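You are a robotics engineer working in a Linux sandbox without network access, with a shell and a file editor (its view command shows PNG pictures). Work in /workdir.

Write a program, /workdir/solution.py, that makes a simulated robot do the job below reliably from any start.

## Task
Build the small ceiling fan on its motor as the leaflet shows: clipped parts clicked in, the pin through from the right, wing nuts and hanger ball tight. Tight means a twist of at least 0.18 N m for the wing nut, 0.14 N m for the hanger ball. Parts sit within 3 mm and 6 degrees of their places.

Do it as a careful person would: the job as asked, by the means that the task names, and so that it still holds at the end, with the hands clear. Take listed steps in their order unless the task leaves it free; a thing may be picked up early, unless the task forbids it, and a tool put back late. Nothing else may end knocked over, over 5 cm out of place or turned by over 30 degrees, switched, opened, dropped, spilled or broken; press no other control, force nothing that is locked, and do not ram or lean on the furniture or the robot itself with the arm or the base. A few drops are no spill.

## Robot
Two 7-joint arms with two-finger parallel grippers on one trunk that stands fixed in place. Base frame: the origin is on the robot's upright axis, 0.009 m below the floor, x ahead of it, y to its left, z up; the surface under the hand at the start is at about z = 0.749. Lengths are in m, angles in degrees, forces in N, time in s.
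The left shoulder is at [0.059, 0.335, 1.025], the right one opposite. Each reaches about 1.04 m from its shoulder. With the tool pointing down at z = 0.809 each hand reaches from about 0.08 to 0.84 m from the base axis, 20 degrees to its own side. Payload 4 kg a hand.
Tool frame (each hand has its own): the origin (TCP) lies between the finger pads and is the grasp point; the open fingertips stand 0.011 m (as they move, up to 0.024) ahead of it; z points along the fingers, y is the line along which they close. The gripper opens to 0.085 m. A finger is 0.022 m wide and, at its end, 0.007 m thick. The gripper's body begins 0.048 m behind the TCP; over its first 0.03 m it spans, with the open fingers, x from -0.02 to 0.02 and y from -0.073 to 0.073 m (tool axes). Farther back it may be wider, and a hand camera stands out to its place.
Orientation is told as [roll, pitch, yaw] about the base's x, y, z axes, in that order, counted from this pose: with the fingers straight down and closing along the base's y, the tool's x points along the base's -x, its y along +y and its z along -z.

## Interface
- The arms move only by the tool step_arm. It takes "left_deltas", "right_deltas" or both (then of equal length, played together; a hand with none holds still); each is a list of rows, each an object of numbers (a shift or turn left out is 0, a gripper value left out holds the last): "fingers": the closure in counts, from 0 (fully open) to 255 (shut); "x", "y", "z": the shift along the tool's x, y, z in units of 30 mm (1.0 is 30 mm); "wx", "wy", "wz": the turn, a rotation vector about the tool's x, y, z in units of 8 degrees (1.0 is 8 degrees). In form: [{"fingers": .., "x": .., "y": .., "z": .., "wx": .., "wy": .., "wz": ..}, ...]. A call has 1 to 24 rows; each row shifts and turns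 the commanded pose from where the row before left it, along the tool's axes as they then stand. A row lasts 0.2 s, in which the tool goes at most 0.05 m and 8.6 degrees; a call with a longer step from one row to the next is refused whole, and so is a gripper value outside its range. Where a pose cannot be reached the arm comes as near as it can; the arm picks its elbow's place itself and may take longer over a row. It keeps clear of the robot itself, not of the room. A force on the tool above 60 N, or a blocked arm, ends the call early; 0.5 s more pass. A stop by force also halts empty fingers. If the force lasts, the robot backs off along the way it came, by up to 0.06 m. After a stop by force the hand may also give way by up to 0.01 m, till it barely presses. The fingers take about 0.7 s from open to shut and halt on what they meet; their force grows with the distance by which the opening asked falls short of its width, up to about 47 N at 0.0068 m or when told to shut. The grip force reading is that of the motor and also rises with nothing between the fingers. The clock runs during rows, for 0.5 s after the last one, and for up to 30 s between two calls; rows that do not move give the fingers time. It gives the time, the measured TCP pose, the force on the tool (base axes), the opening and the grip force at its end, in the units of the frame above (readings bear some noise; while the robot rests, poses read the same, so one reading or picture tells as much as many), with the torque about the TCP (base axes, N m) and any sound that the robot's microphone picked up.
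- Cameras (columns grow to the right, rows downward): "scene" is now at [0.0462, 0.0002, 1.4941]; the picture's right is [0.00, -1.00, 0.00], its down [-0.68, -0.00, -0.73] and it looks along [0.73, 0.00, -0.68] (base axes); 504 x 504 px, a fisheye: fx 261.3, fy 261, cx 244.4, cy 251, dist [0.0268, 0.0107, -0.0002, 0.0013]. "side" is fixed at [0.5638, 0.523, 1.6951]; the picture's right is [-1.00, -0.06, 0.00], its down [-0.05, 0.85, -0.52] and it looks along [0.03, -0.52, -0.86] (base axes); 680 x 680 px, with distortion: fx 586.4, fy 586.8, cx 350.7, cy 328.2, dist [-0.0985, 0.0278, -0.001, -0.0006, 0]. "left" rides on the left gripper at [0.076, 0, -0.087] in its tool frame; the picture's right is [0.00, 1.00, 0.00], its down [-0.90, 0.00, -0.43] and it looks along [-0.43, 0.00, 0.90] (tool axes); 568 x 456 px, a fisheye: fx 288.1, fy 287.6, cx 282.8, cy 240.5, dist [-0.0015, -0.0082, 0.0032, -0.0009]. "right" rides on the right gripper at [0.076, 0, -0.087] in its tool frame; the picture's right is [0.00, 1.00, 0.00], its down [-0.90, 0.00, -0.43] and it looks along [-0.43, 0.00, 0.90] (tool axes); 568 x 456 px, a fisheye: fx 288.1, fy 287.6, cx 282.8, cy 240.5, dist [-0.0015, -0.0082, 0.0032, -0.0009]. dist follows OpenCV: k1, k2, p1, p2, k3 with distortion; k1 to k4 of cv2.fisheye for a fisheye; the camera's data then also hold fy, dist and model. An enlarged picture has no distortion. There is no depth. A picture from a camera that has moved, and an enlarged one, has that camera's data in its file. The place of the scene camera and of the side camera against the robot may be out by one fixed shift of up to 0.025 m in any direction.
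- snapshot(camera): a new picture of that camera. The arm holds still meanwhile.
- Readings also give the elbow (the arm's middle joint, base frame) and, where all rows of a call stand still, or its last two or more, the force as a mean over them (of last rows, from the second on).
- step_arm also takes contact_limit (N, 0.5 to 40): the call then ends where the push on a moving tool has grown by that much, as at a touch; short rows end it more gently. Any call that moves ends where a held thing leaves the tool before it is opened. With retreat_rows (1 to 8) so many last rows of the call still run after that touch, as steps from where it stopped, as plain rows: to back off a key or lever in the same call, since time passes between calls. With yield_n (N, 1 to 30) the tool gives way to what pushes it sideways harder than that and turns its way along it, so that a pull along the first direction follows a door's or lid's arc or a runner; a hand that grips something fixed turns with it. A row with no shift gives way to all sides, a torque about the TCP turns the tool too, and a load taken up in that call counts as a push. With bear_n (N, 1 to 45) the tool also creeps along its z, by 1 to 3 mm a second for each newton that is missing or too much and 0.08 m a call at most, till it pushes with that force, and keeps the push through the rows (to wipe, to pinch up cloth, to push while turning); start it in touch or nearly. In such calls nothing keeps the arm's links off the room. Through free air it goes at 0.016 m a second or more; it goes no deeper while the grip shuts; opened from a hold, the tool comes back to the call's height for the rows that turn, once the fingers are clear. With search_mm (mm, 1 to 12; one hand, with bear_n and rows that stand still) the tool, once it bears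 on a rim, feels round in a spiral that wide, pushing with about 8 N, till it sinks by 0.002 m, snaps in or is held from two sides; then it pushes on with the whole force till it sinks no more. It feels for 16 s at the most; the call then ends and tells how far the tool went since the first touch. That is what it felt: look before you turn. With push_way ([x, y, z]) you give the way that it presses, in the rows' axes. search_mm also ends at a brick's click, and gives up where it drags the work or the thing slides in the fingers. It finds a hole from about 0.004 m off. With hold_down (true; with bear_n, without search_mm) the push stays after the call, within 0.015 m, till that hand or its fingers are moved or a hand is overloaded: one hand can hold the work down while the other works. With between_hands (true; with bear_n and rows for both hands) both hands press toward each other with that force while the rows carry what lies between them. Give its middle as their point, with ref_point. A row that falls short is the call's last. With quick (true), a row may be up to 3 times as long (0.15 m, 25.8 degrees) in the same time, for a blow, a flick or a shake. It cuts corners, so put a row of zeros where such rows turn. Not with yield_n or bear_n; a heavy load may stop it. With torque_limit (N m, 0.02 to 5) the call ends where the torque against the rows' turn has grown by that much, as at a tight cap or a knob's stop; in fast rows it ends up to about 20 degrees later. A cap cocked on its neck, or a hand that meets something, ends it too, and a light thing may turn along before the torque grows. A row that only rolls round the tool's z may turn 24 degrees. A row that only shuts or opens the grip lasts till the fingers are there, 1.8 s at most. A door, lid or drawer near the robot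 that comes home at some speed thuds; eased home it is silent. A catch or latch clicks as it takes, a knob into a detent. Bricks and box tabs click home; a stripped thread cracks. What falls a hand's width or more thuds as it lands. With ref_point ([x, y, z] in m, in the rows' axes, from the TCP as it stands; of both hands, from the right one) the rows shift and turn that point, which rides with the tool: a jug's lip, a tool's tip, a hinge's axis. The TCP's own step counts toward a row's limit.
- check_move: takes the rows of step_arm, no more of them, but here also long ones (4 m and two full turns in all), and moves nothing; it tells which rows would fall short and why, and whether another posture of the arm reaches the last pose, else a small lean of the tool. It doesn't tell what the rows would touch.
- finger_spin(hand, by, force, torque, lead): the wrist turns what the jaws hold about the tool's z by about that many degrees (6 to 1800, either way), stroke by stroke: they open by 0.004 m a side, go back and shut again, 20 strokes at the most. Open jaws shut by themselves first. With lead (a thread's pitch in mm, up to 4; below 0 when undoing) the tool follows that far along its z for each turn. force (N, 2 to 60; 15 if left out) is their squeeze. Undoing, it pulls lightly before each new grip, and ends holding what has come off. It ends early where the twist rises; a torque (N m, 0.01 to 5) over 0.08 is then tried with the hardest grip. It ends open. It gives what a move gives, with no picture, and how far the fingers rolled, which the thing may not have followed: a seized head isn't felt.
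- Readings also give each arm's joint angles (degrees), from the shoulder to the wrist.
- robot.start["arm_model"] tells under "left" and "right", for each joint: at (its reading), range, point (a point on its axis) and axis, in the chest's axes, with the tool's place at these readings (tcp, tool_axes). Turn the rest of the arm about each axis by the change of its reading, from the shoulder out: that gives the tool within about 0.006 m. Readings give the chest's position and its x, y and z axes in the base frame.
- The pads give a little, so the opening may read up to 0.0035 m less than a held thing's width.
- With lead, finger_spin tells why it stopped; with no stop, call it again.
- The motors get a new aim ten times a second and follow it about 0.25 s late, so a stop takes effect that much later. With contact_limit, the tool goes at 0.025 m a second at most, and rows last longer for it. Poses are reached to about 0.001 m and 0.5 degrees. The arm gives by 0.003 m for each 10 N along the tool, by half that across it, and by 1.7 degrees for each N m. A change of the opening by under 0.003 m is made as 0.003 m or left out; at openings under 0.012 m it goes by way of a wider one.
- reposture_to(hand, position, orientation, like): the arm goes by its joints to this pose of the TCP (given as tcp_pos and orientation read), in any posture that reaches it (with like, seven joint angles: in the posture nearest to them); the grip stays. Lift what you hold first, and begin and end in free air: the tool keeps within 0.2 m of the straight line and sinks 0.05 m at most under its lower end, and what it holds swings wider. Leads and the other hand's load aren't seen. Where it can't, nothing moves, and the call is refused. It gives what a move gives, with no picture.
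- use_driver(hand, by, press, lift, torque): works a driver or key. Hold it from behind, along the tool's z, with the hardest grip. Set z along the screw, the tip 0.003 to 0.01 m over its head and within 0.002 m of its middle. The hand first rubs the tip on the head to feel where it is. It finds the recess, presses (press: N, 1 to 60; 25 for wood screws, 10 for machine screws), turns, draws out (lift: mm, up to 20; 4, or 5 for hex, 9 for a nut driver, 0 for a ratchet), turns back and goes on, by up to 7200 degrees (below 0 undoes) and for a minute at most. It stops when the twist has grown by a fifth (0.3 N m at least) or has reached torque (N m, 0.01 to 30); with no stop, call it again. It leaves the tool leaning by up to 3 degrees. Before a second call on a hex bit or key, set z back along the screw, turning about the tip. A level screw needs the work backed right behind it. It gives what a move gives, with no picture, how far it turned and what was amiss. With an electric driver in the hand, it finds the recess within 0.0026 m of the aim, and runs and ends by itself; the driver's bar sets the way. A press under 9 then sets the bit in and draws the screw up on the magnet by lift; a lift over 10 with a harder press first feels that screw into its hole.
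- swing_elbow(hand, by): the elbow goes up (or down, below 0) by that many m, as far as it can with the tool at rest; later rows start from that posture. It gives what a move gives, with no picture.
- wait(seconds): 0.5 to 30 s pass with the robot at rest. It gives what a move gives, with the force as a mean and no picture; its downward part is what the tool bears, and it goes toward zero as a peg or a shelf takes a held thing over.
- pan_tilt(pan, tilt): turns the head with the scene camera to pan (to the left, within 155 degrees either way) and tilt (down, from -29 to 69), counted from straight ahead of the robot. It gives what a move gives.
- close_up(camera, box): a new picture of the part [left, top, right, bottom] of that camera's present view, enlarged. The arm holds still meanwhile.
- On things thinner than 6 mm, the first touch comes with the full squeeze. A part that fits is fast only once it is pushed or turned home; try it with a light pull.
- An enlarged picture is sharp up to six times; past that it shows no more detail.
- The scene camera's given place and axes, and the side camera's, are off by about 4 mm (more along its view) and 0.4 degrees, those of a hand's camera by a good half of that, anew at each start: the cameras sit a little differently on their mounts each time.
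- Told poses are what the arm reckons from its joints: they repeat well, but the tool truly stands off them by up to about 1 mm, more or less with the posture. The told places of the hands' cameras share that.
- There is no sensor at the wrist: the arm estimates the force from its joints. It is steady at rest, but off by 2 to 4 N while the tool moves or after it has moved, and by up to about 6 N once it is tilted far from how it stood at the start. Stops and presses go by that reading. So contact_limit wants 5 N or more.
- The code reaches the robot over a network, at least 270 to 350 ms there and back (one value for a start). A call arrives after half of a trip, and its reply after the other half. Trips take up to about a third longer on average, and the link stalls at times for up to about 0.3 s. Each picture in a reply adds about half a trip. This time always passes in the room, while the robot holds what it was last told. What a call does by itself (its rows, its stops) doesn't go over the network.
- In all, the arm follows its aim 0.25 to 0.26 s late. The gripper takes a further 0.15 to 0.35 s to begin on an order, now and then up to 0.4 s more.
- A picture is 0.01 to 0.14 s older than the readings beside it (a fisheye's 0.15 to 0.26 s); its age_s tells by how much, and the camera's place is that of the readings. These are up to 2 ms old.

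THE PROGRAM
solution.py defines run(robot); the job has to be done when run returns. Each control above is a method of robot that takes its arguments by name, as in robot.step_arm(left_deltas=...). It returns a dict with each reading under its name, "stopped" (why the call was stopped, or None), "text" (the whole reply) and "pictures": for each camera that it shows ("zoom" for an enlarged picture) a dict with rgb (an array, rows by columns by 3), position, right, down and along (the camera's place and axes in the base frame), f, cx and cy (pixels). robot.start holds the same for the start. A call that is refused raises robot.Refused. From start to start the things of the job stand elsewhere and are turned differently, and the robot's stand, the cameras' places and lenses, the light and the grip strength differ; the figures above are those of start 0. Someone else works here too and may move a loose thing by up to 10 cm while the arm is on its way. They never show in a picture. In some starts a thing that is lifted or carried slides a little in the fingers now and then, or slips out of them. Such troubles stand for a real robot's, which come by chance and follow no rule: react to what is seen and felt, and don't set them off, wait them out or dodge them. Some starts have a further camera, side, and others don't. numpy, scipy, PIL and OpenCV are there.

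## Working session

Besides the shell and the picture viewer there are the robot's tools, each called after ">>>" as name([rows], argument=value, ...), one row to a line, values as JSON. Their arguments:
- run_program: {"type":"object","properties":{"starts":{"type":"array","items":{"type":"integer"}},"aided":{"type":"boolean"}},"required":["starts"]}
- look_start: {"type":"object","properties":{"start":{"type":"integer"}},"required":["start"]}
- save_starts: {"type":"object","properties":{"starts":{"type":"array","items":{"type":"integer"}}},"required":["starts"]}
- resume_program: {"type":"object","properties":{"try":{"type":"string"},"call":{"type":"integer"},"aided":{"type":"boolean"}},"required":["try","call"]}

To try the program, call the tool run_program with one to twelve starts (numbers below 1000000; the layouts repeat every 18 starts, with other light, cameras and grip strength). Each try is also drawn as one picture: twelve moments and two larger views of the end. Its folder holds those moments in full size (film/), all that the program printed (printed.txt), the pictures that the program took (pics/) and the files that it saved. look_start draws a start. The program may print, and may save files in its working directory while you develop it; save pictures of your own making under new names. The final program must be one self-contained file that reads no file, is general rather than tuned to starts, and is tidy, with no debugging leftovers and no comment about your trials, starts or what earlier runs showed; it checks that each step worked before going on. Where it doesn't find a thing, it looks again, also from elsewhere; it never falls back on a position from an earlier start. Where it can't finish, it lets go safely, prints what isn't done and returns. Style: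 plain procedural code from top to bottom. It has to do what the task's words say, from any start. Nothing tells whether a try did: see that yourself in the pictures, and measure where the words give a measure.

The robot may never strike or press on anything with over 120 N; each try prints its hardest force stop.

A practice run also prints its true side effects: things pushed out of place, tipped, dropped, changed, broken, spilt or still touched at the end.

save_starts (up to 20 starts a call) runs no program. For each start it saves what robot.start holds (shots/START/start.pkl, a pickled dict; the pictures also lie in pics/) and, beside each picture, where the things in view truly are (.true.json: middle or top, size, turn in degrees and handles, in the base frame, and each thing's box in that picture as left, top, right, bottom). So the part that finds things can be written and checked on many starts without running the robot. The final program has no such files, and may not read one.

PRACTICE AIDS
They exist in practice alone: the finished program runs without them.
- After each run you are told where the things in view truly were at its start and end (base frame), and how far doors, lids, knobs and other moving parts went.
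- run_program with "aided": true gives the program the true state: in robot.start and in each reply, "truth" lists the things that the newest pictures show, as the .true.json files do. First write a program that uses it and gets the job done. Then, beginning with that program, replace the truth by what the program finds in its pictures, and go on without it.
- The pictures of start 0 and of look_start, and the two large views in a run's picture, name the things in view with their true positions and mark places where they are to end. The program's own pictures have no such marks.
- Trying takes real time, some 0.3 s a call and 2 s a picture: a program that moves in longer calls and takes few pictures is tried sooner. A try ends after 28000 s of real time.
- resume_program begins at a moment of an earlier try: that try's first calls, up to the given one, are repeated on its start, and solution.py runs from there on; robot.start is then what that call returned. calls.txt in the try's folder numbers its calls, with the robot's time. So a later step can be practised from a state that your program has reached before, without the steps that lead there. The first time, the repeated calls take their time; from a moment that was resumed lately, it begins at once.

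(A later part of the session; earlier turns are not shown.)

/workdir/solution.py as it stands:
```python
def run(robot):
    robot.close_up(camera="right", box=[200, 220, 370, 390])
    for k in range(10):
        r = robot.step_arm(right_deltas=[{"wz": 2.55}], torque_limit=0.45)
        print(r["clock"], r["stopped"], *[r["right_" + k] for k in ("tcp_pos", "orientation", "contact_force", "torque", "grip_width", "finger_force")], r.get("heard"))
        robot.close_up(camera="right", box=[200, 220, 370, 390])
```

View /workdir/my/a.png

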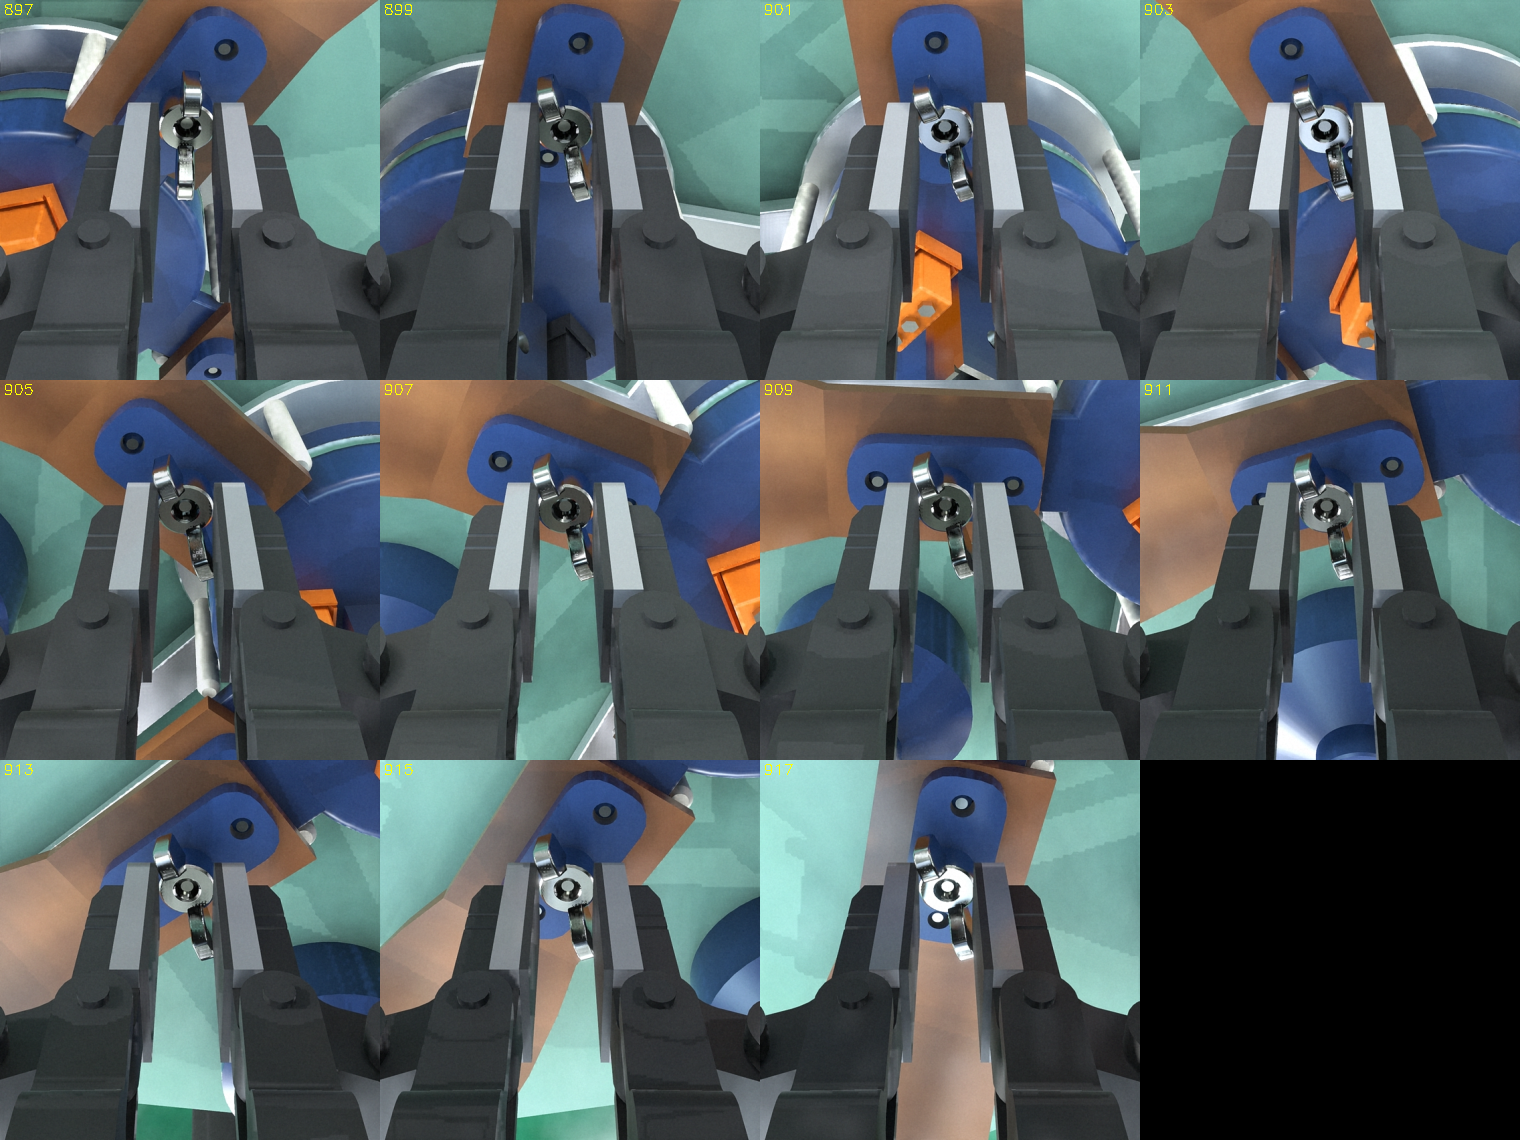

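```bash
cd /workdir && cat > dev/n1.py <<'EOF'
def run(robot):
    r = robot.step_arm(right_deltas=ROWS, torque_limit=0.45)
    print(r["clock"], r["stopped"], *[r["right_" + k] for k in ("tcp_pos", "orientation", "contact_force", "torque", "grip_width", "finger_force")], r.get("heard"))
    robot.close_up(camera="right", box=[200, 220, 370, 390])
EOF
(echo 'ROWS=[{"wz": 2.55}] * 5'; cat dev/n1.py) > solution.py
```

```text
(no output)
```

>>> resume_program(try="043_start404814", call=834)

```text
start 404814: the program ran to its end; ended at 1487 s after 2 calls; force stops 0; side effects: cf nut1 is still touched; picture: runs/055_start404814/film.png
truly, at the start (base frame, m): small blade middle [0.498, 0.401, 0.748], turned -92.0 degrees; blade clamp middle [0.766, -0.208, 0.756], turned -10.0 degrees; small blade middle [0.717, 0.412, 0.757], turned -81.0 degrees; blade clamp middle [0.762, -0.27, 0.756], turned -4.0 degrees; small blade middle [0.639, 0.198, 0.745], turned 176.0 degrees; blade clamp middle [0.762, -0.323, 0.756], turned -5.0 degrees; small blade middle [0.856, 0.218, 0.748], turned 73.0 degrees; blade clamp middle [0.754, -0.388, 0.756], turned -6.0 degrees; short downrod middle [0.611, -0.207, 0.807], turned -94.0 degrees; clevis pin middle [0.592, -0.165, 0.745], turned -175.0 degrees; yoke cover middle [0.484, -0.19, 0.767], turned -107.0 degrees; ceiling canopy middle [0.474, -0.308, 0.756], turned -91.0 degrees; wing nut middle [0.683, -0.131, 0.746], turned 57.0 degrees; wing nut middle [0.79, -0.154, 0.746], turned 76.0 degrees; wing nut middle [0.683, -0.343, 0.748], turned -33.0 degrees; wing nut middle [0.688, -0.398, 0.746], turned 29.0 degrees
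truly, at the end (base frame, m): small blade middle [0.765, -0.083, 0.794], turned -50.0 degrees; blade clamp middle [0.721, -0.031, 0.8], turned -50.0 degrees; small blade middle [0.547, -0.067, 0.794], turned -140.0 degrees; blade clamp middle [0.6, -0.022, 0.8], turned 40.0 degrees; small blade middle [0.564, 0.152, 0.794], turned 130.0 degrees; blade clamp middle [0.608, 0.099, 0.8], turned -50.0 degrees; small blade middle [0.782, 0.136, 0.794], turned 40.0 degrees; blade clamp middle [0.73, 0.09, 0.8], turned 41.0 degrees; short downrod middle [0.611, -0.207, 0.807], turned -94.0 degrees; clevis pin middle [0.592, -0.165, 0.745], turned -175.0 degrees; yoke cover middle [0.492, 0.038, 0.767], turned -152.0 degrees; ceiling canopy middle [0.474, -0.308, 0.756], turned -91.0 degrees; wing nut middle [0.683, -0.131, 0.746], turned 57.0 degrees; wing nut middle [0.608, 0.099, 0.815], turned 84.0 degrees; motor capacitor middle [0.69, 0.032, 0.803], turned -93.0 degrees; terminal block middle [0.639, 0.036, 0.802], turned -94.0 degrees
1486.6 None [0.6077, 0.0978, 0.8415] [0.3, 2.0, -117.3] [0.6, -0.9, -2.8] [0.28, 0.07, -0.1] 0.0129 1.2 None
```

```bash
cd /workdir && (echo 'ROWS=[{"wz": 2.55}] * 8'; cat dev/n1.py) > solution.py
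```

```text
(no output)
```

>>> resume_program(try="043_start404814", call=834)

```text
start 404814: the program ran to its end; ended at 1488 s after 2 calls; force stops 0; side effects: none; picture: runs/056_start404814/film.png
truly, at the start (base frame, m): small blade middle [0.498, 0.401, 0.748], turned -92.0 degrees; blade clamp middle [0.766, -0.208, 0.756], turned -10.0 degrees; small blade middle [0.717, 0.412, 0.757], turned -81.0 degrees; blade clamp middle [0.762, -0.27, 0.756], turned -4.0 degrees; small blade middle [0.639, 0.198, 0.745], turned 176.0 degrees; blade clamp middle [0.762, -0.323, 0.756], turned -5.0 degrees; small blade middle [0.856, 0.218, 0.748], turned 73.0 degrees; blade clamp middle [0.754, -0.388, 0.756], turned -6.0 degrees; short downrod middle [0.611, -0.207, 0.807], turned -94.0 degrees; clevis pin middle [0.592, -0.165, 0.745], turned -175.0 degrees; yoke cover middle [0.484, -0.19, 0.767], turned -107.0 degrees; ceiling canopy middle [0.474, -0.308, 0.756], turned -91.0 degrees; wing nut middle [0.683, -0.131, 0.746], turned 57.0 degrees; wing nut middle [0.79, -0.154, 0.746], turned 76.0 degrees; wing nut middle [0.683, -0.343, 0.748], turned -33.0 degrees; wing nut middle [0.688, -0.398, 0.746], turned 29.0 degrees
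truly, at the end (base frame, m): small blade middle [0.765, -0.083, 0.794], turned -50.0 degrees; blade clamp middle [0.721, -0.031, 0.8], turned -50.0 degrees; small blade middle [0.547, -0.067, 0.794], turned -140.0 degrees; blade clamp middle [0.6, -0.022, 0.8], turned 40.0 degrees; small blade middle [0.564, 0.152, 0.794], turned 130.0 degrees; blade clamp middle [0.608, 0.099, 0.8], turned -50.0 degrees; small blade middle [0.782, 0.136, 0.794], turned 40.0 degrees; blade clamp middle [0.73, 0.09, 0.8], turned 41.0 degrees; short downrod middle [0.611, -0.207, 0.807], turned -94.0 degrees; clevis pin middle [0.592, -0.165, 0.745], turned -175.0 degrees; yoke cover middle [0.492, 0.038, 0.767], turned -152.0 degrees; ceiling canopy middle [0.474, -0.308, 0.756], turned -91.0 degrees; wing nut middle [0.683, -0.131, 0.746], turned 57.0 degrees; wing nut middle [0.608, 0.099, 0.815], turned 23.0 degrees; motor capacitor middle [0.69, 0.032, 0.803], turned -93.0 degrees; terminal block middle [0.639, 0.036, 0.802], turned -94.0 degrees
1487.7 None [0.6077, 0.0978, 0.8417] [-1.7, 1.4, -178.5] [0.8, -2.5, -1.0] [0.47, 0.04, 0.0] 0.0129 1.3 None
```

```bash
cd /workdir && (echo 'ROWS=[{"wz": 2.55}] * 9'; cat dev/n1.py) > solution.py
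```

```text
(no output)
```

>>> resume_program(try="043_start404814", call=834)

```text
start 404814: the program ran to its end; ended at 1489 s after 2 calls; force stops 0; side effects: cf nut1 is still touched; picture: runs/057_start404814/film.png
truly, at the start (base frame, m): small blade middle [0.498, 0.401, 0.748], turned -92.0 degrees; blade clamp middle [0.766, -0.208, 0.756], turned -10.0 degrees; small blade middle [0.717, 0.412, 0.757], turned -81.0 degrees; blade clamp middle [0.762, -0.27, 0.756], turned -4.0 degrees; small blade middle [0.639, 0.198, 0.745], turned 176.0 degrees; blade clamp middle [0.762, -0.323, 0.756], turned -5.0 degrees; small blade middle [0.856, 0.218, 0.748], turned 73.0 degrees; blade clamp middle [0.754, -0.388, 0.756], turned -6.0 degrees; short downrod middle [0.611, -0.207, 0.807], turned -94.0 degrees; clevis pin middle [0.592, -0.165, 0.745], turned -175.0 degrees; yoke cover middle [0.484, -0.19, 0.767], turned -107.0 degrees; ceiling canopy middle [0.474, -0.308, 0.756], turned -91.0 degrees; wing nut middle [0.683, -0.131, 0.746], turned 57.0 degrees; wing nut middle [0.79, -0.154, 0.746], turned 76.0 degrees; wing nut middle [0.683, -0.343, 0.748], turned -33.0 degrees; wing nut middle [0.688, -0.398, 0.746], turned 29.0 degrees
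truly, at the end (base frame, m): small blade middle [0.765, -0.083, 0.794], turned -50.0 degrees; blade clamp middle [0.721, -0.031, 0.8], turned -50.0 degrees; small blade middle [0.547, -0.067, 0.794], turned -140.0 degrees; blade clamp middle [0.6, -0.022, 0.8], turned 40.0 degrees; small blade middle [0.564, 0.152, 0.794], turned 130.0 degrees; blade clamp middle [0.608, 0.099, 0.8], turned -50.0 degrees; small blade middle [0.782, 0.136, 0.794], turned 40.0 degrees; blade clamp middle [0.73, 0.09, 0.8], turned 41.0 degrees; clevis pin middle [0.592, -0.165, 0.745], turned -175.0 degrees; yoke cover middle [0.492, 0.038, 0.767], turned -152.0 degrees; ceiling canopy middle [0.474, -0.308, 0.756], turned -91.0 degrees; wing nut middle [0.683, -0.131, 0.746], turned 57.0 degrees; wing nut middle [0.608, 0.099, 0.815], turned 2.0 degrees; motor capacitor middle [0.69, 0.032, 0.803], turned -93.0 degrees; terminal block middle [0.639, 0.036, 0.802], turned -94.0 degrees; hanger ball middle [0.656, -0.475, 0.751], turned -100.0 degrees
1488.1 None [0.6077, 0.0978, 0.8417] [-2.0, 0.8, 161.2] [0.5, -1.8, -3.0] [0.35, 0.19, -0.01] 0.0129 1.3 None
```

```bash
cd /workdir && (echo 'ROWS=[{"wz": 2.549}] * 10'; cat dev/n1.py) > solution.py
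```

```text
(no output)
```

>>> resume_program(try="043_start404814", call=834)

```text
start 404814: the program ran to its end; ended at 1489 s after 2 calls; force stops 0; side effects: cf nut1 is still touched; picture: runs/058_start404814/film.png
truly, at the start (base frame, m): small blade middle [0.498, 0.401, 0.748], turned -92.0 degrees; blade clamp middle [0.766, -0.208, 0.756], turned -10.0 degrees; small blade middle [0.717, 0.412, 0.757], turned -81.0 degrees; blade clamp middle [0.762, -0.27, 0.756], turned -4.0 degrees; small blade middle [0.639, 0.198, 0.745], turned 176.0 degrees; blade clamp middle [0.762, -0.323, 0.756], turned -5.0 degrees; small blade middle [0.856, 0.218, 0.748], turned 73.0 degrees; blade clamp middle [0.754, -0.388, 0.756], turned -6.0 degrees; short downrod middle [0.611, -0.207, 0.807], turned -94.0 degrees; clevis pin middle [0.592, -0.165, 0.745], turned -175.0 degrees; yoke cover middle [0.484, -0.19, 0.767], turned -107.0 degrees; ceiling canopy middle [0.474, -0.308, 0.756], turned -91.0 degrees; wing nut middle [0.683, -0.131, 0.746], turned 57.0 degrees; wing nut middle [0.79, -0.154, 0.746], turned 76.0 degrees; wing nut middle [0.683, -0.343, 0.748], turned -33.0 degrees; wing nut middle [0.688, -0.398, 0.746], turned 29.0 degrees
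truly, at the end (base frame, m): small blade middle [0.759, -0.088, 0.795], turned -56.0 degrees; blade clamp middle [0.695, 0.011, 0.803], turned 169.0 degrees; small blade middle [0.547, -0.066, 0.794], turned -140.0 degrees; blade clamp middle [0.6, -0.022, 0.8], turned 40.0 degrees; small blade middle [0.564, 0.152, 0.794], turned 130.0 degrees; blade clamp middle [0.609, 0.099, 0.8], turned -50.0 degrees; small blade middle [0.782, 0.135, 0.794], turned 41.0 degrees; blade clamp middle [0.73, 0.09, 0.8], turned 41.0 degrees; short downrod middle [0.611, -0.207, 0.807], turned -94.0 degrees; clevis pin middle [0.592, -0.165, 0.745], turned -175.0 degrees; yoke cover middle [0.492, 0.038, 0.767], turned -152.0 degrees; ceiling canopy middle [0.474, -0.308, 0.756], turned -91.0 degrees; wing nut middle [0.683, -0.131, 0.746], turned 57.0 degrees; wing nut middle [0.608, 0.099, 0.815], turned -18.0 degrees; motor capacitor middle [0.69, 0.032, 0.803], turned -93.0 degrees; terminal block middle [0.639, 0.036, 0.802], turned -94.0 degrees
1488.4 None [0.6078, 0.0979, 0.8417] [-2.2, 0.0, 140.8] [-0.6, 1.4, 0.8] [0.07, -0.13, -0.1] 0.0129 1.2 None
```

```bash
cd /workdir && (echo 'ROWS=[{"wz": 2.57}] * 10'; cat dev/n1.py) > solution.py
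```

```text
(no output)
```

>>> resume_program(try="043_start404814", call=834)

```text
start 404814: the program ran to its end; ended at 1489 s after 2 calls; force stops 0; side effects: cf nut1 is still touched; picture: runs/059_start404814/film.png
truly, at the start (base frame, m): small blade middle [0.498, 0.401, 0.748], turned -92.0 degrees; blade clamp middle [0.766, -0.208, 0.756], turned -10.0 degrees; small blade middle [0.717, 0.412, 0.757], turned -81.0 degrees; blade clamp middle [0.762, -0.27, 0.756], turned -4.0 degrees; small blade middle [0.639, 0.198, 0.745], turned 176.0 degrees; blade clamp middle [0.762, -0.323, 0.756], turned -5.0 degrees; small blade middle [0.856, 0.218, 0.748], turned 73.0 degrees; blade clamp middle [0.754, -0.388, 0.756], turned -6.0 degrees; short downrod middle [0.611, -0.207, 0.807], turned -94.0 degrees; clevis pin middle [0.592, -0.165, 0.745], turned -175.0 degrees; yoke cover middle [0.484, -0.19, 0.767], turned -107.0 degrees; ceiling canopy middle [0.474, -0.308, 0.756], turned -91.0 degrees; wing nut middle [0.683, -0.131, 0.746], turned 57.0 degrees; wing nut middle [0.79, -0.154, 0.746], turned 76.0 degrees; wing nut middle [0.683, -0.343, 0.748], turned -33.0 degrees; wing nut middle [0.688, -0.398, 0.746], turned 29.0 degrees
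truly, at the end (base frame, m): small blade middle [0.765, -0.083, 0.794], turned -50.0 degrees; blade clamp middle [0.721, -0.031, 0.8], turned -50.0 degrees; small blade middle [0.547, -0.067, 0.794], turned -140.0 degrees; blade clamp middle [0.6, -0.022, 0.8], turned 40.0 degrees; small blade middle [0.564, 0.152, 0.794], turned 130.0 degrees; blade clamp middle [0.608, 0.099, 0.8], turned -50.0 degrees; small blade middle [0.782, 0.136, 0.794], turned 40.0 degrees; blade clamp middle [0.73, 0.09, 0.8], turned 41.0 degrees; clevis pin middle [0.592, -0.165, 0.745], turned -175.0 degrees; yoke cover middle [0.492, 0.038, 0.767], turned -152.0 degrees; ceiling canopy middle [0.474, -0.308, 0.756], turned -91.0 degrees; wing nut middle [0.683, -0.131, 0.746], turned 57.0 degrees; wing nut middle [0.608, 0.099, 0.815], turned -20.0 degrees; motor capacitor middle [0.69, 0.032, 0.803], turned -93.0 degrees; terminal block middle [0.639, 0.036, 0.802], turned -94.0 degrees; hanger ball middle [0.656, -0.475, 0.751], turned -100.0 degrees
1488.6 None [0.608, 0.0979, 0.8416] [-2.0, 0.0, 139.1] [0.6, -0.5, -1.6] [0.25, -0.01, -0.09] 0.0129 1.3 None
```

```bash
cd /workdir && (echo 'ROWS=[{"wz": 2.55}] * 11'; cat dev/n1.py) > solution.py
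```

```text
(no output)
```

>>> resume_program(try="043_start404814", call=834)

```text
start 404814: the program ran to its end; ended at 1489 s after 2 calls; force stops 0; side effects: cf nut1 is still touched; picture: runs/060_start404814/film.png
truly, at the start (base frame, m): small blade middle [0.498, 0.401, 0.748], turned -92.0 degrees; blade clamp middle [0.766, -0.208, 0.756], turned -10.0 degrees; small blade middle [0.717, 0.412, 0.757], turned -81.0 degrees; blade clamp middle [0.762, -0.27, 0.756], turned -4.0 degrees; small blade middle [0.639, 0.198, 0.745], turned 176.0 degrees; blade clamp middle [0.762, -0.323, 0.756], turned -5.0 degrees; small blade middle [0.856, 0.218, 0.748], turned 73.0 degrees; blade clamp middle [0.754, -0.388, 0.756], turned -6.0 degrees; short downrod middle [0.611, -0.207, 0.807], turned -94.0 degrees; clevis pin middle [0.592, -0.165, 0.745], turned -175.0 degrees; yoke cover middle [0.484, -0.19, 0.767], turned -107.0 degrees; ceiling canopy middle [0.474, -0.308, 0.756], turned -91.0 degrees; wing nut middle [0.683, -0.131, 0.746], turned 57.0 degrees; wing nut middle [0.79, -0.154, 0.746], turned 76.0 degrees; wing nut middle [0.683, -0.343, 0.748], turned -33.0 degrees; wing nut middle [0.688, -0.398, 0.746], turned 29.0 degrees
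truly, at the end (base frame, m): small blade middle [0.765, -0.083, 0.794], turned -50.0 degrees; blade clamp middle [0.721, -0.031, 0.8], turned -50.0 degrees; small blade middle [0.547, -0.067, 0.794], turned -140.0 degrees; blade clamp middle [0.6, -0.022, 0.8], turned 40.0 degrees; small blade middle [0.564, 0.152, 0.794], turned 130.0 degrees; blade clamp middle [0.608, 0.099, 0.8], turned -50.0 degrees; small blade middle [0.782, 0.136, 0.794], turned 40.0 degrees; blade clamp middle [0.73, 0.09, 0.8], turned 41.0 degrees; clevis pin middle [0.592, -0.165, 0.745], turned -175.0 degrees; yoke cover middle [0.492, 0.038, 0.767], turned -152.0 degrees; ceiling canopy middle [0.474, -0.308, 0.756], turned -91.0 degrees; wing nut middle [0.608, 0.099, 0.815], turned -39.0 degrees; motor capacitor middle [0.69, 0.032, 0.803], turned -93.0 degrees; terminal block middle [0.639, 0.036, 0.802], turned -94.0 degrees; hanger ball middle [0.656, -0.475, 0.751], turned -100.0 degrees; small ceiling fan motor middle [0.664, 0.034, 0.785], turned -94.0 degrees
1488.8 None [0.608, 0.0977, 0.8416] [-2.0, -0.8, 120.3] [-0.4, -3.1, -2.4] [0.46, -0.02, -0.02] 0.0129 1.2 None
```

```bash
cd /workdir && cp bak/044/solution.py solution.py; cat dev/p5*.py; cat dev/p4*.py | sed -n 60,141p
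```

```text
# ---------------------------------------------------------------- finding things in pictures

LOOKS_LIKE = {"wood": [], "blue": [], "orange": ["blue", "wood"], "brass": ["wood", "orange"],
              "black": ["blue", "steel"], "steel": ["blue", "black", "wood", "orange", "brass"]}


def colour_masks(view):
    """Masks of the parts' colours, judged against the bench's green as this camera first saw it."""
    tones = np.log(view["rgb"] + 8)
    if view["camera"] not in STATE["greens"]:
        greens = tones[(tones[..., 1] - tones[..., 0] > 0.02) & (tones[..., 1] - tones[..., 2] > -0.12)]
        STATE["greens"][view["camera"]] = np.median(greens[greens[:, 1] >= np.median(greens[:, 1])], 0)
    red, light, blue = np.moveaxis(tones - STATE["greens"][view["camera"]], -1, 0)
    red, blue = red - light, blue - light
    masks = {"blue": blue > 0.2 + 0.2 * red, "orange": (red > 0.62) & (red - 0.5 * blue + 0.4 * light > 0.85),
             "brass": (blue < -0.25) & (red < 0.15 - 0.7 * blue) & (red < 0.66)}
    masks["wood"] = (red - blue > 0.33) & ~masks["orange"] & ~masks["brass"]
    plain = ~np.any(list(masks.values()), 0)
    masks["black"] = plain & (light < np.minimum(-1.2 + 4 * red, -0.4))
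    masks["steel"] = plain & ((red + blue > 0.2) | (light > 0.4) | (light < -1.0))
    masks["white"] = (red > 0.12) & (light > -0.1)
    return masks


def paint(corners, size):
    """A mask of the triangles, whose corners are given in pixels."""
    mask = np.zeros(size, np.uint8)
    for face in np.round(np.clip(corners, -2000, 2000) * 16).astype(np.int32):
        cv2.fillConvexPoly(mask, face, 1, shift=4)
    return mask


def silhouette(view, solids, margin=0):
    faces = np.concatenate([np.zeros((0, 3, 3)), *solids])
    faces = faces[moved(inverse(view["pose"]), faces)[..., 2].min(1) > 10]
    mask = paint(project(view, faces), view["rgb"].shape[:2])
    return cv2.dilate(mask, np.ones((2 * margin + 1,) * 2, np.uint8)) > 0


def cast(view, points, height):
    """Where the rays from the camera through the points meet the level plane at this height."""
    eye = view["pose"][:3, 3]
    return eye + (points - eye) * (height - eye[2]) / np.minimum(points[..., 2:] - eye[2], -1e-6)


def seen_at(view, pixels, height):
    rays = (np.asarray(pixels, float) - view["centre"]) / view["f"]
    return cast(view, moved(view["pose"], np.concatenate([rays, np.ones_like(rays[..., :1])], -1)), height)


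def match(view, evidence, model, poses, middle, radius, cell):
    """Slides the model's silhouette, in each pose, over the evidence (1 for the thing, -1 against, 0 unknown).

    The poses stand at the middle; this gives each one's best place within the radius and its score (up to 1).
    """
    shadows = [(cast(view, moved(pose, model["faces"]), middle[2]) - middle)[..., 1::-1] / cell for pose in poses]
    size, slide = min(int(np.abs(shadows).max()) + 5, 150), int(radius / cell) + 1
    ticks = np.arange(-size - slide, size + slide + 1) * cell
    pixels = project(view, middle + np.stack([*np.meshgrid(ticks, ticks, indexing="ij"), 0 * np.diag(ticks)], -1))
    flat = sample(evidence.astype(np.float32), pixels) * in_picture(view, pixels, 0)
    found = []
    for pose, shadow in zip(poses, shadows):
        inside = paint(shadow + size, (2 * size + 1,) * 2).astype(np.float32)
        around = cv2.dilate(inside, np.ones((7, 7), np.uint8)) - inside
        scores = cv2.matchTemplate(flat, 0.65 * inside / inside.sum() - 0.35 * around / around.sum(), cv2.TM_CCORR)
        _, score, _, (column, row) = cv2.minMaxLoc(scores)
        found.append((shift((row - slide) * cell, (column - slide) * cell) @ pose, score))
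    return found


def match_motor(view, height):
    """The likeliest pose of the motor with its top at this height, and its score."""
    masks = colour_masks(view)
    middle = seen_at(view, np.array(view["rgb"].shape[1::-1]) / 2, height)
    poses = [shift(*middle) @ turn(Z * yaw) for yaw in range(0, 90, 3)]
    pose, score = max(match(view, 2.0 * masks["blue"] - 1, MOTOR, poses, middle, 320, 2), key=second)
    warmth, clip = view["rgb"][..., 0] - view["rgb"][..., 2], level(oblong(15, 29, 6, 6) - [26, 0], 4)
    poses = [pose @ turn(Z * 90 * quarter) for quarter in range(4)]
    return max(poses, key=lambda pose: sample(warmth, project(view, moved(pose, clip))[None]).mean()), score


def middle_of(name, pose):
    return moved(pose, PARTS[name]["middle"])


def cloud_of(name, pose):
    return moved(pose, PARTS[name]["model"]["cloud"])


def solid_of(thing):
    return moved(thing["pose"], PARTS[thing["name"]]["model"]["faces"])


def fixed_solids():
    return [moved(STATE["motor"], MOTOR["faces"]), moved(STATE["bench"], JIG["faces"])]


def evidence_for(name, view, others, keen=False):
    """1 where the view has the part's colour, -1 where not, 0 where a known thing accounts for what shows.

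    Shade and glare can give paint and wood that colour; a keen search counts it in front of them all the same.
    """
    colour, (motor, jig) = PARTS[name]["colour"], fixed_solids()
    alike = {colour, *LOOKS_LIKE[colour]} - ({"blue", "wood"} - {colour} if keen else set())
    layers = [(jig, "steel"), (motor, "blue")]
    for thing in sorted(others, key=lambda thing: thing["pose"][2, 3]):
        layers.append((solid_of(thing), PARTS[thing["name"]]["colour"]))
        if thing["name"] == "yoke cover" and "black" in alike:
            layers.append((moved(thing["pose"], lathe([(12, 40), (12, 55)])), "black"))
    layers.append((motor[MOTOR["faces"][..., 2].max(1) > 1], colour))
    accounted, screened = np.zeros((2, *view["rgb"].shape[:2]))
    for solid, hue in layers:
        patch = silhouette(view, [solid], 3 * (hue in alike))
        accounted[patch], screened[patch] = hue in alike, 0.5
    beyond = [moved(STATE["leaflet"] @ shift(-6), LEAFLET["faces"] * 1.03),
              *(moved(STATE["bench"], box(-400, -236, y, y + 100, -1, 0)) for y in range(-800, 800, 100))]
    evidence = np.where(colour_masks(view)[colour], 1 - accounted, screened - 1)
    return evidence * ~silhouette(view, view["gripper"] + beyond, 4)


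def agreement(name, pose, view, evidence):
    inside = silhouette(view, [moved(pose, PARTS[name]["model"]["faces"])])
    shown = in_picture(view, project(view, moved(pose, PARTS[name]["model"]["points"]))).mean()
    return evidence[inside].mean() * shown if inside.any() else 0.0


def recognise(name, views, evidence, pixel, radius, floor, hunches=()):
    """The part's likeliest pose near the pixel of the first view, resting at about this height, and its merit."""
    kind, view, guesses = PARTS[name], views[0], []
    for rest in kind["rests"]:
        middle = seen_at(view, pixel, floor + middle_of(name, rest)[2])
        poses = [shift(*middle[:2], floor) @ turn(Z * yaw) @ rest for yaw in range(0, 360, 10)]
        found = match(view, evidence, kind["model"], poses, middle, radius, kind["radius"] / 36)
        scores = np.array([score for _, score in found])
        peaks = np.flatnonzero((scores == ndimage.maximum_filter(scores, 7, mode="wrap")) & (scores > 0.15))
        guesses += [found[i][0] for i in peaks[np.argsort(-scores[peaks])[:3]]]
    best = (None, -1.0)
    for guess in [*hunches, *guesses]:
        pose, support = fit(kind["model"], guess, views, [4, 4, 3, 4, 4, 8], len(views) + 0.5 + kind["radius"] / 25,
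                            blockers=fixed_solids() if hunches else ())
        best = max(best, (pose, support + 0.5 * agreement(name, pose, view, evidence)), key=second)
    return best


def blob_poses(name, views, evidences, middle, count=150):
    """Poses near the middle, turned any way, whose silhouettes best cover the evidence in all the views."""
    kind, random = PARTS[name], STATE["random"]
    points, cells = random.choice(kind["model"]["cloud"], 500) - kind["middle"], int(16 + 320 / kind["radius"])
    maps = [cv2.resize(evidence, (cells, cells), interpolation=cv2.INTER_AREA) for evidence in evidences]
    turns, places = Rotation.from_quat(random.normal(size=(count, 4))).as_matrix(), np.tile(middle, (count, 1))
    best = np.full(count, -np.inf)
    for stride in np.geomspace(8, 0.5, 120):
        new_turns = Rotation.from_rotvec(random.normal(0, stride / 12, (count, 3))).as_matrix() @ turns
        new_places, scores = places + random.normal(0, stride, (count, 3)), 0
        clouds = points @ new_turns.swapaxes(1, 2) + new_places[:, None]
        for view, evidence in zip(views, maps):
            columns, rows = (project(view, clouds) * cells / len(view["rgb"])).astype(int).clip(0, cells - 1).T
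            covers = np.zeros((count, cells, cells))
            covers[np.arange(count), rows, columns] = 1
            scores += np.sum(covers * evidence, (1, 2))
        gain = scores > best
        turns[gain], places[gain], best[gain] = new_turns[gain], new_places[gain], scores[gain]
    poses = np.tile(np.eye(4), (count, 1, 1))
    poses[:, :3, :3], poses[:, :3, 3] = turns, places
    return poses[np.argsort(-best)[:40]] @ shift(*-kind["middle"])


def recognise_tumbled(name, views, others, middle):
    """The likeliest pose of a part that may lie any way near the middle, and its support."""
    evidences, random, found = [evidence_for(name, view, others, True) for view in views], STATE["random"], []
    guesses = blob_poses(name, views, evidences, middle)
    blockers = fixed_solids() + [solid_of(thing) for thing in others if thing["fitted"]]
    for _ in range(4):
        for guess in guesses:
            pose, support = fit(PARTS[name]["model"], guess, views, [8, 8, 8, 20, 20, 20], 4, blockers=blockers)
            share = np.mean([agreement(name, pose, *pair) for pair in zip(views, evidences)])
            framed = all(in_picture(view, project(view, middle_of(name, pose))) for view in views)
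            sunk = cloud_of(name, pose)[:, 2].min() < STATE["bench"][2, 3] - 3
            found.append((pose, support * (framed and not sunk) + min(share - 0.15, 0)))
        guesses = [shift(*random.normal(0, 1.5, 3)) @ about(middle_of(name, pose), random.normal(0, 10, 3)) @ pose
                   for pose, _ in 2 * sorted(found, key=second)[-15:]]
    return max(found, key=second)


def spot_stood_rod(view, others):
    pose, support = fit(PARTS["downrod"]["model"], STATE["bench"] @ ROD_STAND, [view], [1, 1, 0.3, 1.5, 1.5, 0.1],
                        blockers=fixed_solids())
    share = agreement("downrod", pose, view, evidence_for("downrod", view, others))
    return [(pose, 2.0 + support)] if support > 0.3 and share > 0.15 else []


def spot(name, view, others, keen):
    """All that looks like this part in the view, on the bench or up on the fan, as poses with their merits."""
    kind, evidence, found = PARTS[name], evidence_for(name, view, others, keen), []
    fan = np.concatenate(fixed_solids()[:1] + [solid_of(thing) for thing in others if thing["fitted"]])
    floors, eye = (STATE["bench"][2, 3] + kind["perch"], STATE["motor"][2, 3] + 3), view["pose"][:3, 3]
    scale = view["f"] / (eye[2] - floors[0])
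    density = cv2.GaussianBlur((evidence > 0).astype(np.float32), (0, 0), kind["radius"] * scale / 5)
    for _ in range(8):
        _, peak, _, pixel = cv2.minMaxLoc(density)
        if peak < 0.2:
            break
        floor = floors[int(hidden(eye, seen_at(view, [pixel], floors[1] - 15), fan)[0])]
        pose, merit = recognise(name, [view], evidence, pixel, kind["radius"], floor)
        cv2.circle(density, pixel, int(0.6 * kind["radius"] * scale), 0, -1)
        if merit > (0.35 if keen else 0.5):
            found.append((pose, merit))
            solid = [moved(pose, kind["model"]["faces"])]
            density[silhouette(view, solid, int(kind["radius"] * scale / 5))] = 0
            evidence[silhouette(view, solid, 1)] = 0
    return found + (spot_stood_rod(view, others) if name == "downrod" else [])


def match_leaflet(view):
    """The pose of the leaflet's board, from the head's picture in which the motor was found."""
    motor, _ = match_motor(view, STATE["motor"][2, 3])
    view = view | {"pose": shift(*STATE["motor"][:3, 3] - motor[:3, 3]) @ view["pose"]}
    evidence = 2.0 * ndimage.binary_fill_holes(colour_masks(view)["white"]) - 1
    poses = [STATE["bench"] @ shift(250) @ turn(Z * yaw) for yaw in range(-30, 31, 3)]
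    pose, _ = max(match(view, evidence, LEAFLET, poses, poses[0][:3, 3], 300, 6), key=second)
    return fit(LEAFLET, pose, [view], [15, 15, 0.01, 0.01, 0.01, 4], 15)[0]


def overlap(a, b):
    """Whether two things are so near that they must be one and the same."""
    width = max(np.sort(np.ptp(PARTS[thing["name"]]["model"]["points"], axis=0))[1] for thing in (a, b))
    return np.linalg.norm(middle_of(a["name"], a["pose"])[:2] - middle_of(b["name"], b["pose"])[:2]) < 0.5 * width + 4


def take_stock(views, refuted, keen):
    """The things in the views that are neither known nor refuted. Look-alikes compete for each place."""
    things = list(STATE["things"])
    for names in (["blade"], ["yoke cover", "canopy"], ["clamp", "downrod"], ["hanger ball", "capacitor"],
                  ["terminal block"], ["pin"], ["wing nut"]):
        seen = [{"name": name, "pose": pose, "merit": merit} for name in names if missing(name, things)
                for view in views for pose, merit in spot(name, view, things, keen)]
        for thing in sorted(seen, key=lambda thing: -thing["merit"]):
            rivals = [rival for rival in things if rival["name"] in names]
            rivals += [rival for rival in refuted if rival["name"] == thing["name"]]
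            if missing(thing["name"], things) and not any(overlap(thing, rival) for rival in rivals):
                things.append(thing | dict.fromkeys(("sure", "handled", "fast", "fitted"), False))
    return things[len(STATE["things"]):]


def missing(name, things):
    return PARTS[name]["count"] - sum(thing["name"] == name for thing in things)
    scale = view["f"] / np.median(moved(inverse(view["pose"]), points)[:, 2])
    pixels = project(view, points)
    along = unit(project(view, points + 0.1 * model["ways"][shown] @ pose[:3, :3].T) - pixels)
    across = along[:, ::-1] * [1, -1]
    half = int(scope * scale) + 3
    lines = pixels[:, None] + across[:, None] * np.arange(-half - 2, half + 3)[:, None]
    colours = sum(sample(view["rgb"], lines + along[:, None] * side) for side in (-2, 0, 2)) / 3
    rise = colours[:, 2:] - colours[:, :-2]
    rise = np.linalg.norm(rise - 0.55 * rise.mean(2, keepdims=True), axis=2)
    before, peak, after = rise[:, :-2], rise[:, 1:-1], rise[:, 2:]
    places = np.arange(-half, half + 1) + 0.5 * (after - before) / np.maximum(2 * peak - before - after, 1e-3)
    strength = (peak >= before) * (peak > after) * peak ** 2 / (peak ** 2 + 60) * (peak / (peak + 15)) ** 0.5
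    return {"view": view, "points": model["points"][shown], "pixels": pixels, "across": across, "scale": scale,
            "places": places, "strength": strength, "outline": outline}


def edge_errors(edges, pose, spread):
    """For each edge point: the way (mm) to its likeliest step, its weight, and how a shift would move it."""
    view, points = edges["view"], moved(pose, edges["points"])
    offsets = np.sum((project(view, points) - edges["pixels"]) * edges["across"], 1)
    errors = (edges["places"] - offsets[:, None]) / edges["scale"]
    weights = edges["strength"] * np.exp(-0.5 * np.minimum((errors / max(spread, 1.2 / edges["scale"])) ** 2, 60))
    best = np.arange(len(points)), weights.argmax(1)
    local = moved(inverse(view["pose"]), points)
    slopes = np.c_[edges["across"], -np.sum(edges["across"] * local[:, :2], 1) / local[:, 2]]
    slopes = slopes * view["f"] / local[:, 2:] / edges["scale"] @ view["pose"][:3, :3].T
    return errors[best], weights[best], slopes, points


def fit(model, guess, views, slack, scope=3.0, axes=np.eye(4), blockers=()):
    """The pose near the guess at which the model's edges meet the pictures', and their support (0 to 1).

    Slack tells how far the guess may be off: three shifts and three turns along the given axes.
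    Scope tells how far to either side of each edge the search begins.
    """
    axes = axes[:3, :3]
    stiffness = np.diag(1 / np.r_[slack[:3], np.radians(slack[3:])] ** 2)
    pose, change = guess.copy(), np.zeros(6)
    for spread in np.geomspace(scope / 1.5, 0.2, 4):
        found = [edges for view in views if (edges := find_edges(model, pose, view, 2.2 * spread, blockers))]
        if not found:
            return guess, 0.0
        for narrowing in (1, 1, 1, 0.8, 0.8, 0.65):
            errors, weights, slopes, points = map(np.concatenate, zip(*(
                edge_errors(edges, pose, spread * narrowing) for edges in found)))
            rates = np.c_[slopes @ axes, np.cross(points - pose[:3, 3], slopes) @ axes]
            weighted = rates.T * weights / (0.6 + 2 * spread) ** 2
            delta = np.linalg.solve(weighted @ rates + stiffness, weighted @ errors - stiffness @ change)
            change += delta
            pose[:3, :3] = turn(np.degrees(axes @ delta[3:]))[:3, :3] @ pose[:3, :3]
            pose[:3, 3] += axes @ delta[:3]
    outline = np.concatenate([edges["outline"] for edges in found])
    return pose, np.average(weights, weights=0.3 + outline)


def calibrate(views, motor):
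    """The motor's pose and the camera's offset from its told place that suit all the views best."""
    correction, motor = np.eye(4), motor.copy()
    slack = np.r_[3, 3, 5, np.radians([0.4] * 3), 50, 50, 50, np.radians([0.15, 0.15, 10]), [0.35] * 3 * len(views)]
    change = np.zeros(len(slack))
    for spread in np.geomspace(5, 0.22, 28):
        normal, pull, support = np.diag(slack ** -2), -change * slack ** -2, []
        for number, view in enumerate(views):
            own = slice(12 + 3 * number, 15 + 3 * number)
            view["pose"], pose = view["told"] @ correction, shift(*change[own]) @ motor
            edges = find_edges(MOTOR, pose, view, 2.2 * spread, ())
            if edges is None:
                return motor, correction, 0.0
            errors, weights, slopes, points = edge_errors(edges, pose, spread)
            axes, rates = view["pose"][:3, :3], np.zeros((len(errors), len(slack)))
            rates[:, :6] = -np.c_[slopes @ axes, np.cross(points - view["pose"][:3, 3], slopes) @ axes]
            rates[:, 6:12] = np.c_[slopes, np.cross(points - pose[:3, 3], slopes)]
            rates[:, own] = slopes
            weighted = rates.T * weights / (0.6 + 2 * spread) ** 2
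            normal, pull = normal + weighted @ rates, pull + weighted @ errors
            support.append(weights.mean())
        delta = np.linalg.solve(normal, pull)
        change += delta
        correction = correction @ shift(*delta[:3]) @ turn(np.degrees(delta[3:6]))
        motor[:3, :3] = turn(np.degrees(delta[9:12]))[:3, :3] @ motor[:3, :3]
        motor[:3, 3] += delta[6:9]
    return motor, correction, min(support)
```

```bash
cd /workdir && cat dev/dv.py | cut -c1-200; grep -n -A7 '"clamp":' dev/p3*.py; cat dev/e9.py | head -30; cat dev/build.sh
```

```text
import sys,glob,pickle,time
for f in sorted(glob.glob('/workdir/dev/p[0-9]*.py')): exec(compile(open(f).read(),f,'exec'))
np.set_printoptions(suppress=True,precision=2,linewidth=200)
def overlay(view,items,size=None,blockers=()):
    im=np.ascontiguousarray(view['rgb'][:,:,::-1].clip(0,255).astype('uint8'))
    for model,pose in items:
        s,o=seen_edges(model,pose,view,blockers)
        for p,k in zip(project(view,moved(pose,model['points'][s])),o): cv2.circle(im,tuple((p*16).round().astype(int).tolist()),12,(0,0,255) if k else (0,255,255),-1,cv2.LINE_AA,4)
    return cv2.resize(im,(size,size),interpolation=cv2.INTER_AREA) if size else im
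def sheet(ims,cols,name='/workdir/my/a.png'):
    ims=list(ims)+[ims[0]*0]*(-len(ims)%cols); cv2.imwrite(name,np.vstack([np.hstack(ims[i:i+cols]) for i in range(0,len(ims),cols)]))
def desc(T): return '%s tilt %.1f yaw %.1f'%(T[:3,3],between(T[:3,2],Z),heading(T[:3,0]))
def fit_dims(make,dims,groups,spreads=(1.0,.6,.4,.25,.2,.15),vs=0.3,prior=2.0):
    """groups: list of [pose, views, slack(, blockers)]; per-view shifts allowed (sigma vs)."""
    dims=np.array(dims,float); nd=len(dims); nv=sum(len(g[1]) for g in groups); n=nd+6*len(groups)+3*nv; x=np.zeros(n)
    K=np.diag(1/np.r_[np.full(nd,prior),np.concatenate([np.r_[g[2][:3],np.radians(g[2][3:])] for g in groups]),np.full(3*nv,vs)]**2)
    for sp in np.repeat(spreads,3):
        m=make(*dims); D=[]
        for i in range(nd):
            for e in (1e-3,-1e-3,2e-4,-2e-4):
                q=make(*(dims+e*np.eye(nd)[i]))['points']
                if q.shape==m['points'].shape and abs(q-m['points']).max()<.05: D.append((q-m['points'])/e); break
            else: D.append(m['points']*0)
        D=np.array(D); A=K.copy(); b=-K@x; k=0; sc=[]
        for gi,g in enumerate(groups):
            for v in g[1]:
                o=nd+6*len(groups)+3*k; k+=1; T=shift(*x[o:o+3])@g[0]; bl=g[3] if len(g)>3 else ()
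                e=find_edges(m,T,v,2.5*sp,bl)
                if not e: continue
                s,_=seen_edges(m,T,v,bl); er,w,sl,P=edge_errors(e,T,sp); J=np.zeros((len(er),n)); sc.append(w.mean())
                J[:,:nd]=np.einsum('dni,ni->nd',D[:,s],sl@T[:3,:3]); J[:,nd+6*gi:nd+6*gi+6]=np.c_[sl,np.cross(P-T[:3,3],sl)]; J[:,o:o+3]=sl
                W=J.T*w/(.3+2*sp)**2; A+=W@J; b+=W@er
        d=np.linalg.solve(A,b); x+=d; dims+=d[:nd]
        for gi,g in enumerate(groups):
            q=d[nd+6*gi:nd+6*gi+6]; g[0]=g[0].copy(); g[0][:3,:3]=turn(np.degrees(q[3:]))[:3,:3]@g[0][:3,:3]; g[0][:3,3]+=q[:3]
    print('dims',dims,'score %.2f'%np.mean(sc),'shift rms %.2f'%x[-3*nv:].std(),desc(groups[0][0]))
    return make(*dims),dims
def load(n):
    D=pickle.load(open(glob.glob('/workdir/runs/0[01][09]_start%d/data.pkl'%n)[0],'rb'))
    return D
def fl(v): return v|{'rgb':v['rgb'].astype(np.float32)}
def pic(v,size=None):
    im=np.ascontiguousarray(v['rgb'][:,:,::-1].clip(0,255).astype('uint8'))
    return cv2.resize(im,(size,size),interpolation=cv2.INTER_AREA) if size else im
SETS=[0,1,2,3,4,5,6,8,10,12,14,17]
def prep(v):
    v=fl(v); v['camera']=v.get('hand','scene')
    v['gripper']=[moved(v['tool'],np.concatenate([box(a,b,s*c,s*d,e,f) for a,b,c,d,e,f in gripper_boxes(v['opening'])[:5] for s in (1,-1)]))] if 'tool' in v else []
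    return v
def setup(n):
    D=load(n); STATE['greens']={}; STATE['failures']=0; STATE['motor']=D['M']['right']; STATE['bench']=STATE['motor']@shift(0,0,-53)
    for h in HANDS: colour_masks(prep(D['cal'][h][0]))
    return D
TN={'small blade':'blade','blade clamp':'clamp','short downrod':'downrod','clevis pin':'pin','yoke cover':'yoke cover','ceiling canopy':'canopy','wing nut':'wing nut'}
def check(things,truth):
    out=[]
    for t in things:
        c=[1000*np.array(q['centre'])-middle_of(t['name'],t['pose']) for q in truth if TN.get(q['name'])==t['name']]
        e=min(np.linalg.norm(x[:2]) for x in c) if c else -1
        out.append('%s %.2f/%.0f%s'%(t['name'].split()[-1],t['merit'],e,'!!!' if e>10 else ''))
    print(len(things),' '.join(out))
def why(t,place,ways=None):
    name=t['name']; H=PARTS[name]['grips']; P=place@H['pose']; pts=np.concatenate([obstacles(all_but(t)),cloud_of(name,place)]); R=[]; cnt=[0,0,0]
    for i,p in enumerate(P):
        l=lift_off_bench(p,H['width'][i]); lean=between(p[:3,2],-Z)
        if l>1.5 or lean>68: continue
        cnt[0]+=1; st=[float(strain(h,p)) for h in HANDS]
        if min(st)==np.inf: continue
        cnt[1]+=1; p=shift(0,0,l)@p; q=pts[np.linalg.norm(pts-p[:3,3],axis=1)<250]; a=best_access(q,p,H['span'][i],ways or [Z,-p[:3,2]])
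        loc=moved(inverse(p),q); loc[:,1]=abs(loc[:,1]); B=gripper_boxes(H['span'][i]+7); hit=np.all((loc[:,None]>B[:,0::2]-.3)&(loc[:,None]<B[:,1::2]+.3),2)
        R.append((round(a[0],1),round(lean),np.round(st,1).tolist(),np.flatnonzero(hit.any(0)).tolist(),moved(inverse(STATE['bench']),q[hit.any(1)][:1]).round().tolist()))
    print('  why',name,desc(inverse(STATE['bench'])@place),cnt,sum(r[0]<99 for r in R),[str(r).replace('np.float64','') for r in sorted(R)[:3]])
import json
def runview(run,k,C=np.eye(4),hand='right'):
    f=sorted(glob.glob('/workdir/runs/%s*/pics/*zoom.png'%run))[k] if isinstance(k,int) else glob.glob('/workdir/runs/%s*/pics/%s_zoom.png'%(run,k))[0]
    j=json.load(open(f[:-3]+'json')); j={a:np.array(b) if isinstance(b,list) else b for a,b in j.items()}
    return view_of(j|{'rgb':cv2.imread(f)[:,:,::-1]},C)|{'camera':hand}
def ck(run,call=None):
    fs=sorted(glob.glob('/workdir/runs/%s*/ck_%s_*.pkl'%(run,call or '*')),key=lambda f:int(f.split('_')[-2])); s,d=pickle.load(open(fs[-1],'rb')); STATE.update(s); return d
def note(*a): print(*a)
def keep(*a): pass
def topview(extra=(),size=520,half=330):
    im=np.full((size,size,3),230,np.uint8); B=inverse(STATE['bench']); items=[(moved(STATE['bench'],JIG['faces']),(150,150,150)),(moved(STATE['motor'],MOTOR['faces']),(180,90,40)),(moved(STATE['leafle
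    C={'wood':(60,110,170),'blue':(200,80,30),'black':(20,20,20),'orange':(0,120,255),'brass':(0,200,220),'steel':(0,0,255)}
    items+=[(solid_of(t),C[PARTS[t['name']]['colour']]) for t in STATE['things']]+[(e,(0,160,0)) for e in extra]
    F=[(f[:,2].max(),f,c) for s,c in items for f in moved(B,s)]
    for z,f,c in sorted(F,key=lambda x:x[0]): cv2.fillConvexPoly(im,np.round((size/2-f[:,1::-1]*size/2/half)*16).astype(np.int32),tuple(int(v*(0.7+0.3*min(z,80)/80)) for v in c),cv2.LINE_AA,4)
    return im
def views_at(run,*calls):
    """the zoom views taken at these calls; loads the last checkpoint before the first"""
    d='/workdir/runs/'+run; cs=[int(l.split()[0]) for l in open(d+'/calls.txt') if 'close_up' in l]; fs=sorted(glob.glob(d+'/pics/*zoom.png'),key=lambda f:int(f.split('/')[-1].split('_')[0]))
    k=max((f for f in glob.glob(d+'/ck_*.pkl') if int(f.split('_')[-2])<calls[0]),key=lambda f:int(f.split('_')[-2])); STATE.update(pickle.load(open(k,'rb'))[0]); V=[]
    cs=cs[len(cs)-len(fs):]
    for c in calls:
        f=fs[cs.index(c)]; j={a:np.array(b) if isinstance(b,list) else b for a,b in json.load(open(f[:-3]+'json')).items()}
        h=j.get('of') or j.get('camera'); h=h if h in HANDS else min(STATE['hands'],key=lambda h:np.linalg.norm(1000*j['position']-shoulder(h)))
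        V.append(view_of(j|{'rgb':cv2.imread(f)[:,:,::-1]},STATE['correction'][h])|{'camera':h})
    return V
def closeups(run,a,b): return [c for l in open('/workdir/runs/'+run+'/calls.txt') if 'close_up' in l and a<=(c:=int(l.split()[0]))<=b]
140:    "clamp": part(
141-        shape([prism(oblong(49.8, 22, 8, 5), 0, 6)], holes=three_holes(6)), "blue", 4, [UPRIGHT], perch=14,
142-        holds=[hold for spin, width in ((0, 22), (90, 50)) for depth, cost in ((4.5, 0), (3, 3))
143-               for hold in grips(shift(0, 0, 5.5), width, span(40, 5), (depth,), (spin,), cost + spin / 90)]),
144-    "hanger ball": part(
145-        turned_shape((6.35, 0), (11.9, 0), (17.4, 5), (20, 12.2), (20, 24), (6.35, 24)), "black", 1,
146-        [UPRIGHT, INVERTED, LYING], BALL_GRIPS
147-        + grips(shift(0, 0, 17), 40, range(45, 316, 15), (7,), range(0, 180, 15), cost=2, seats=False, corners=False),

def experiment():
    n = len(undone())
    for _ in range(40):
        if len(undone()) < n or STATE["failures"] > 7: break
        attempt(advance, undone()[0]); checkpoint("step")
    print(' \n'*1200)
#!/bin/bash
cd /workdir/dev; cat p[0-9]*.py "$@" > ../solution.py; python3 -m py_compile ../solution.py
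```

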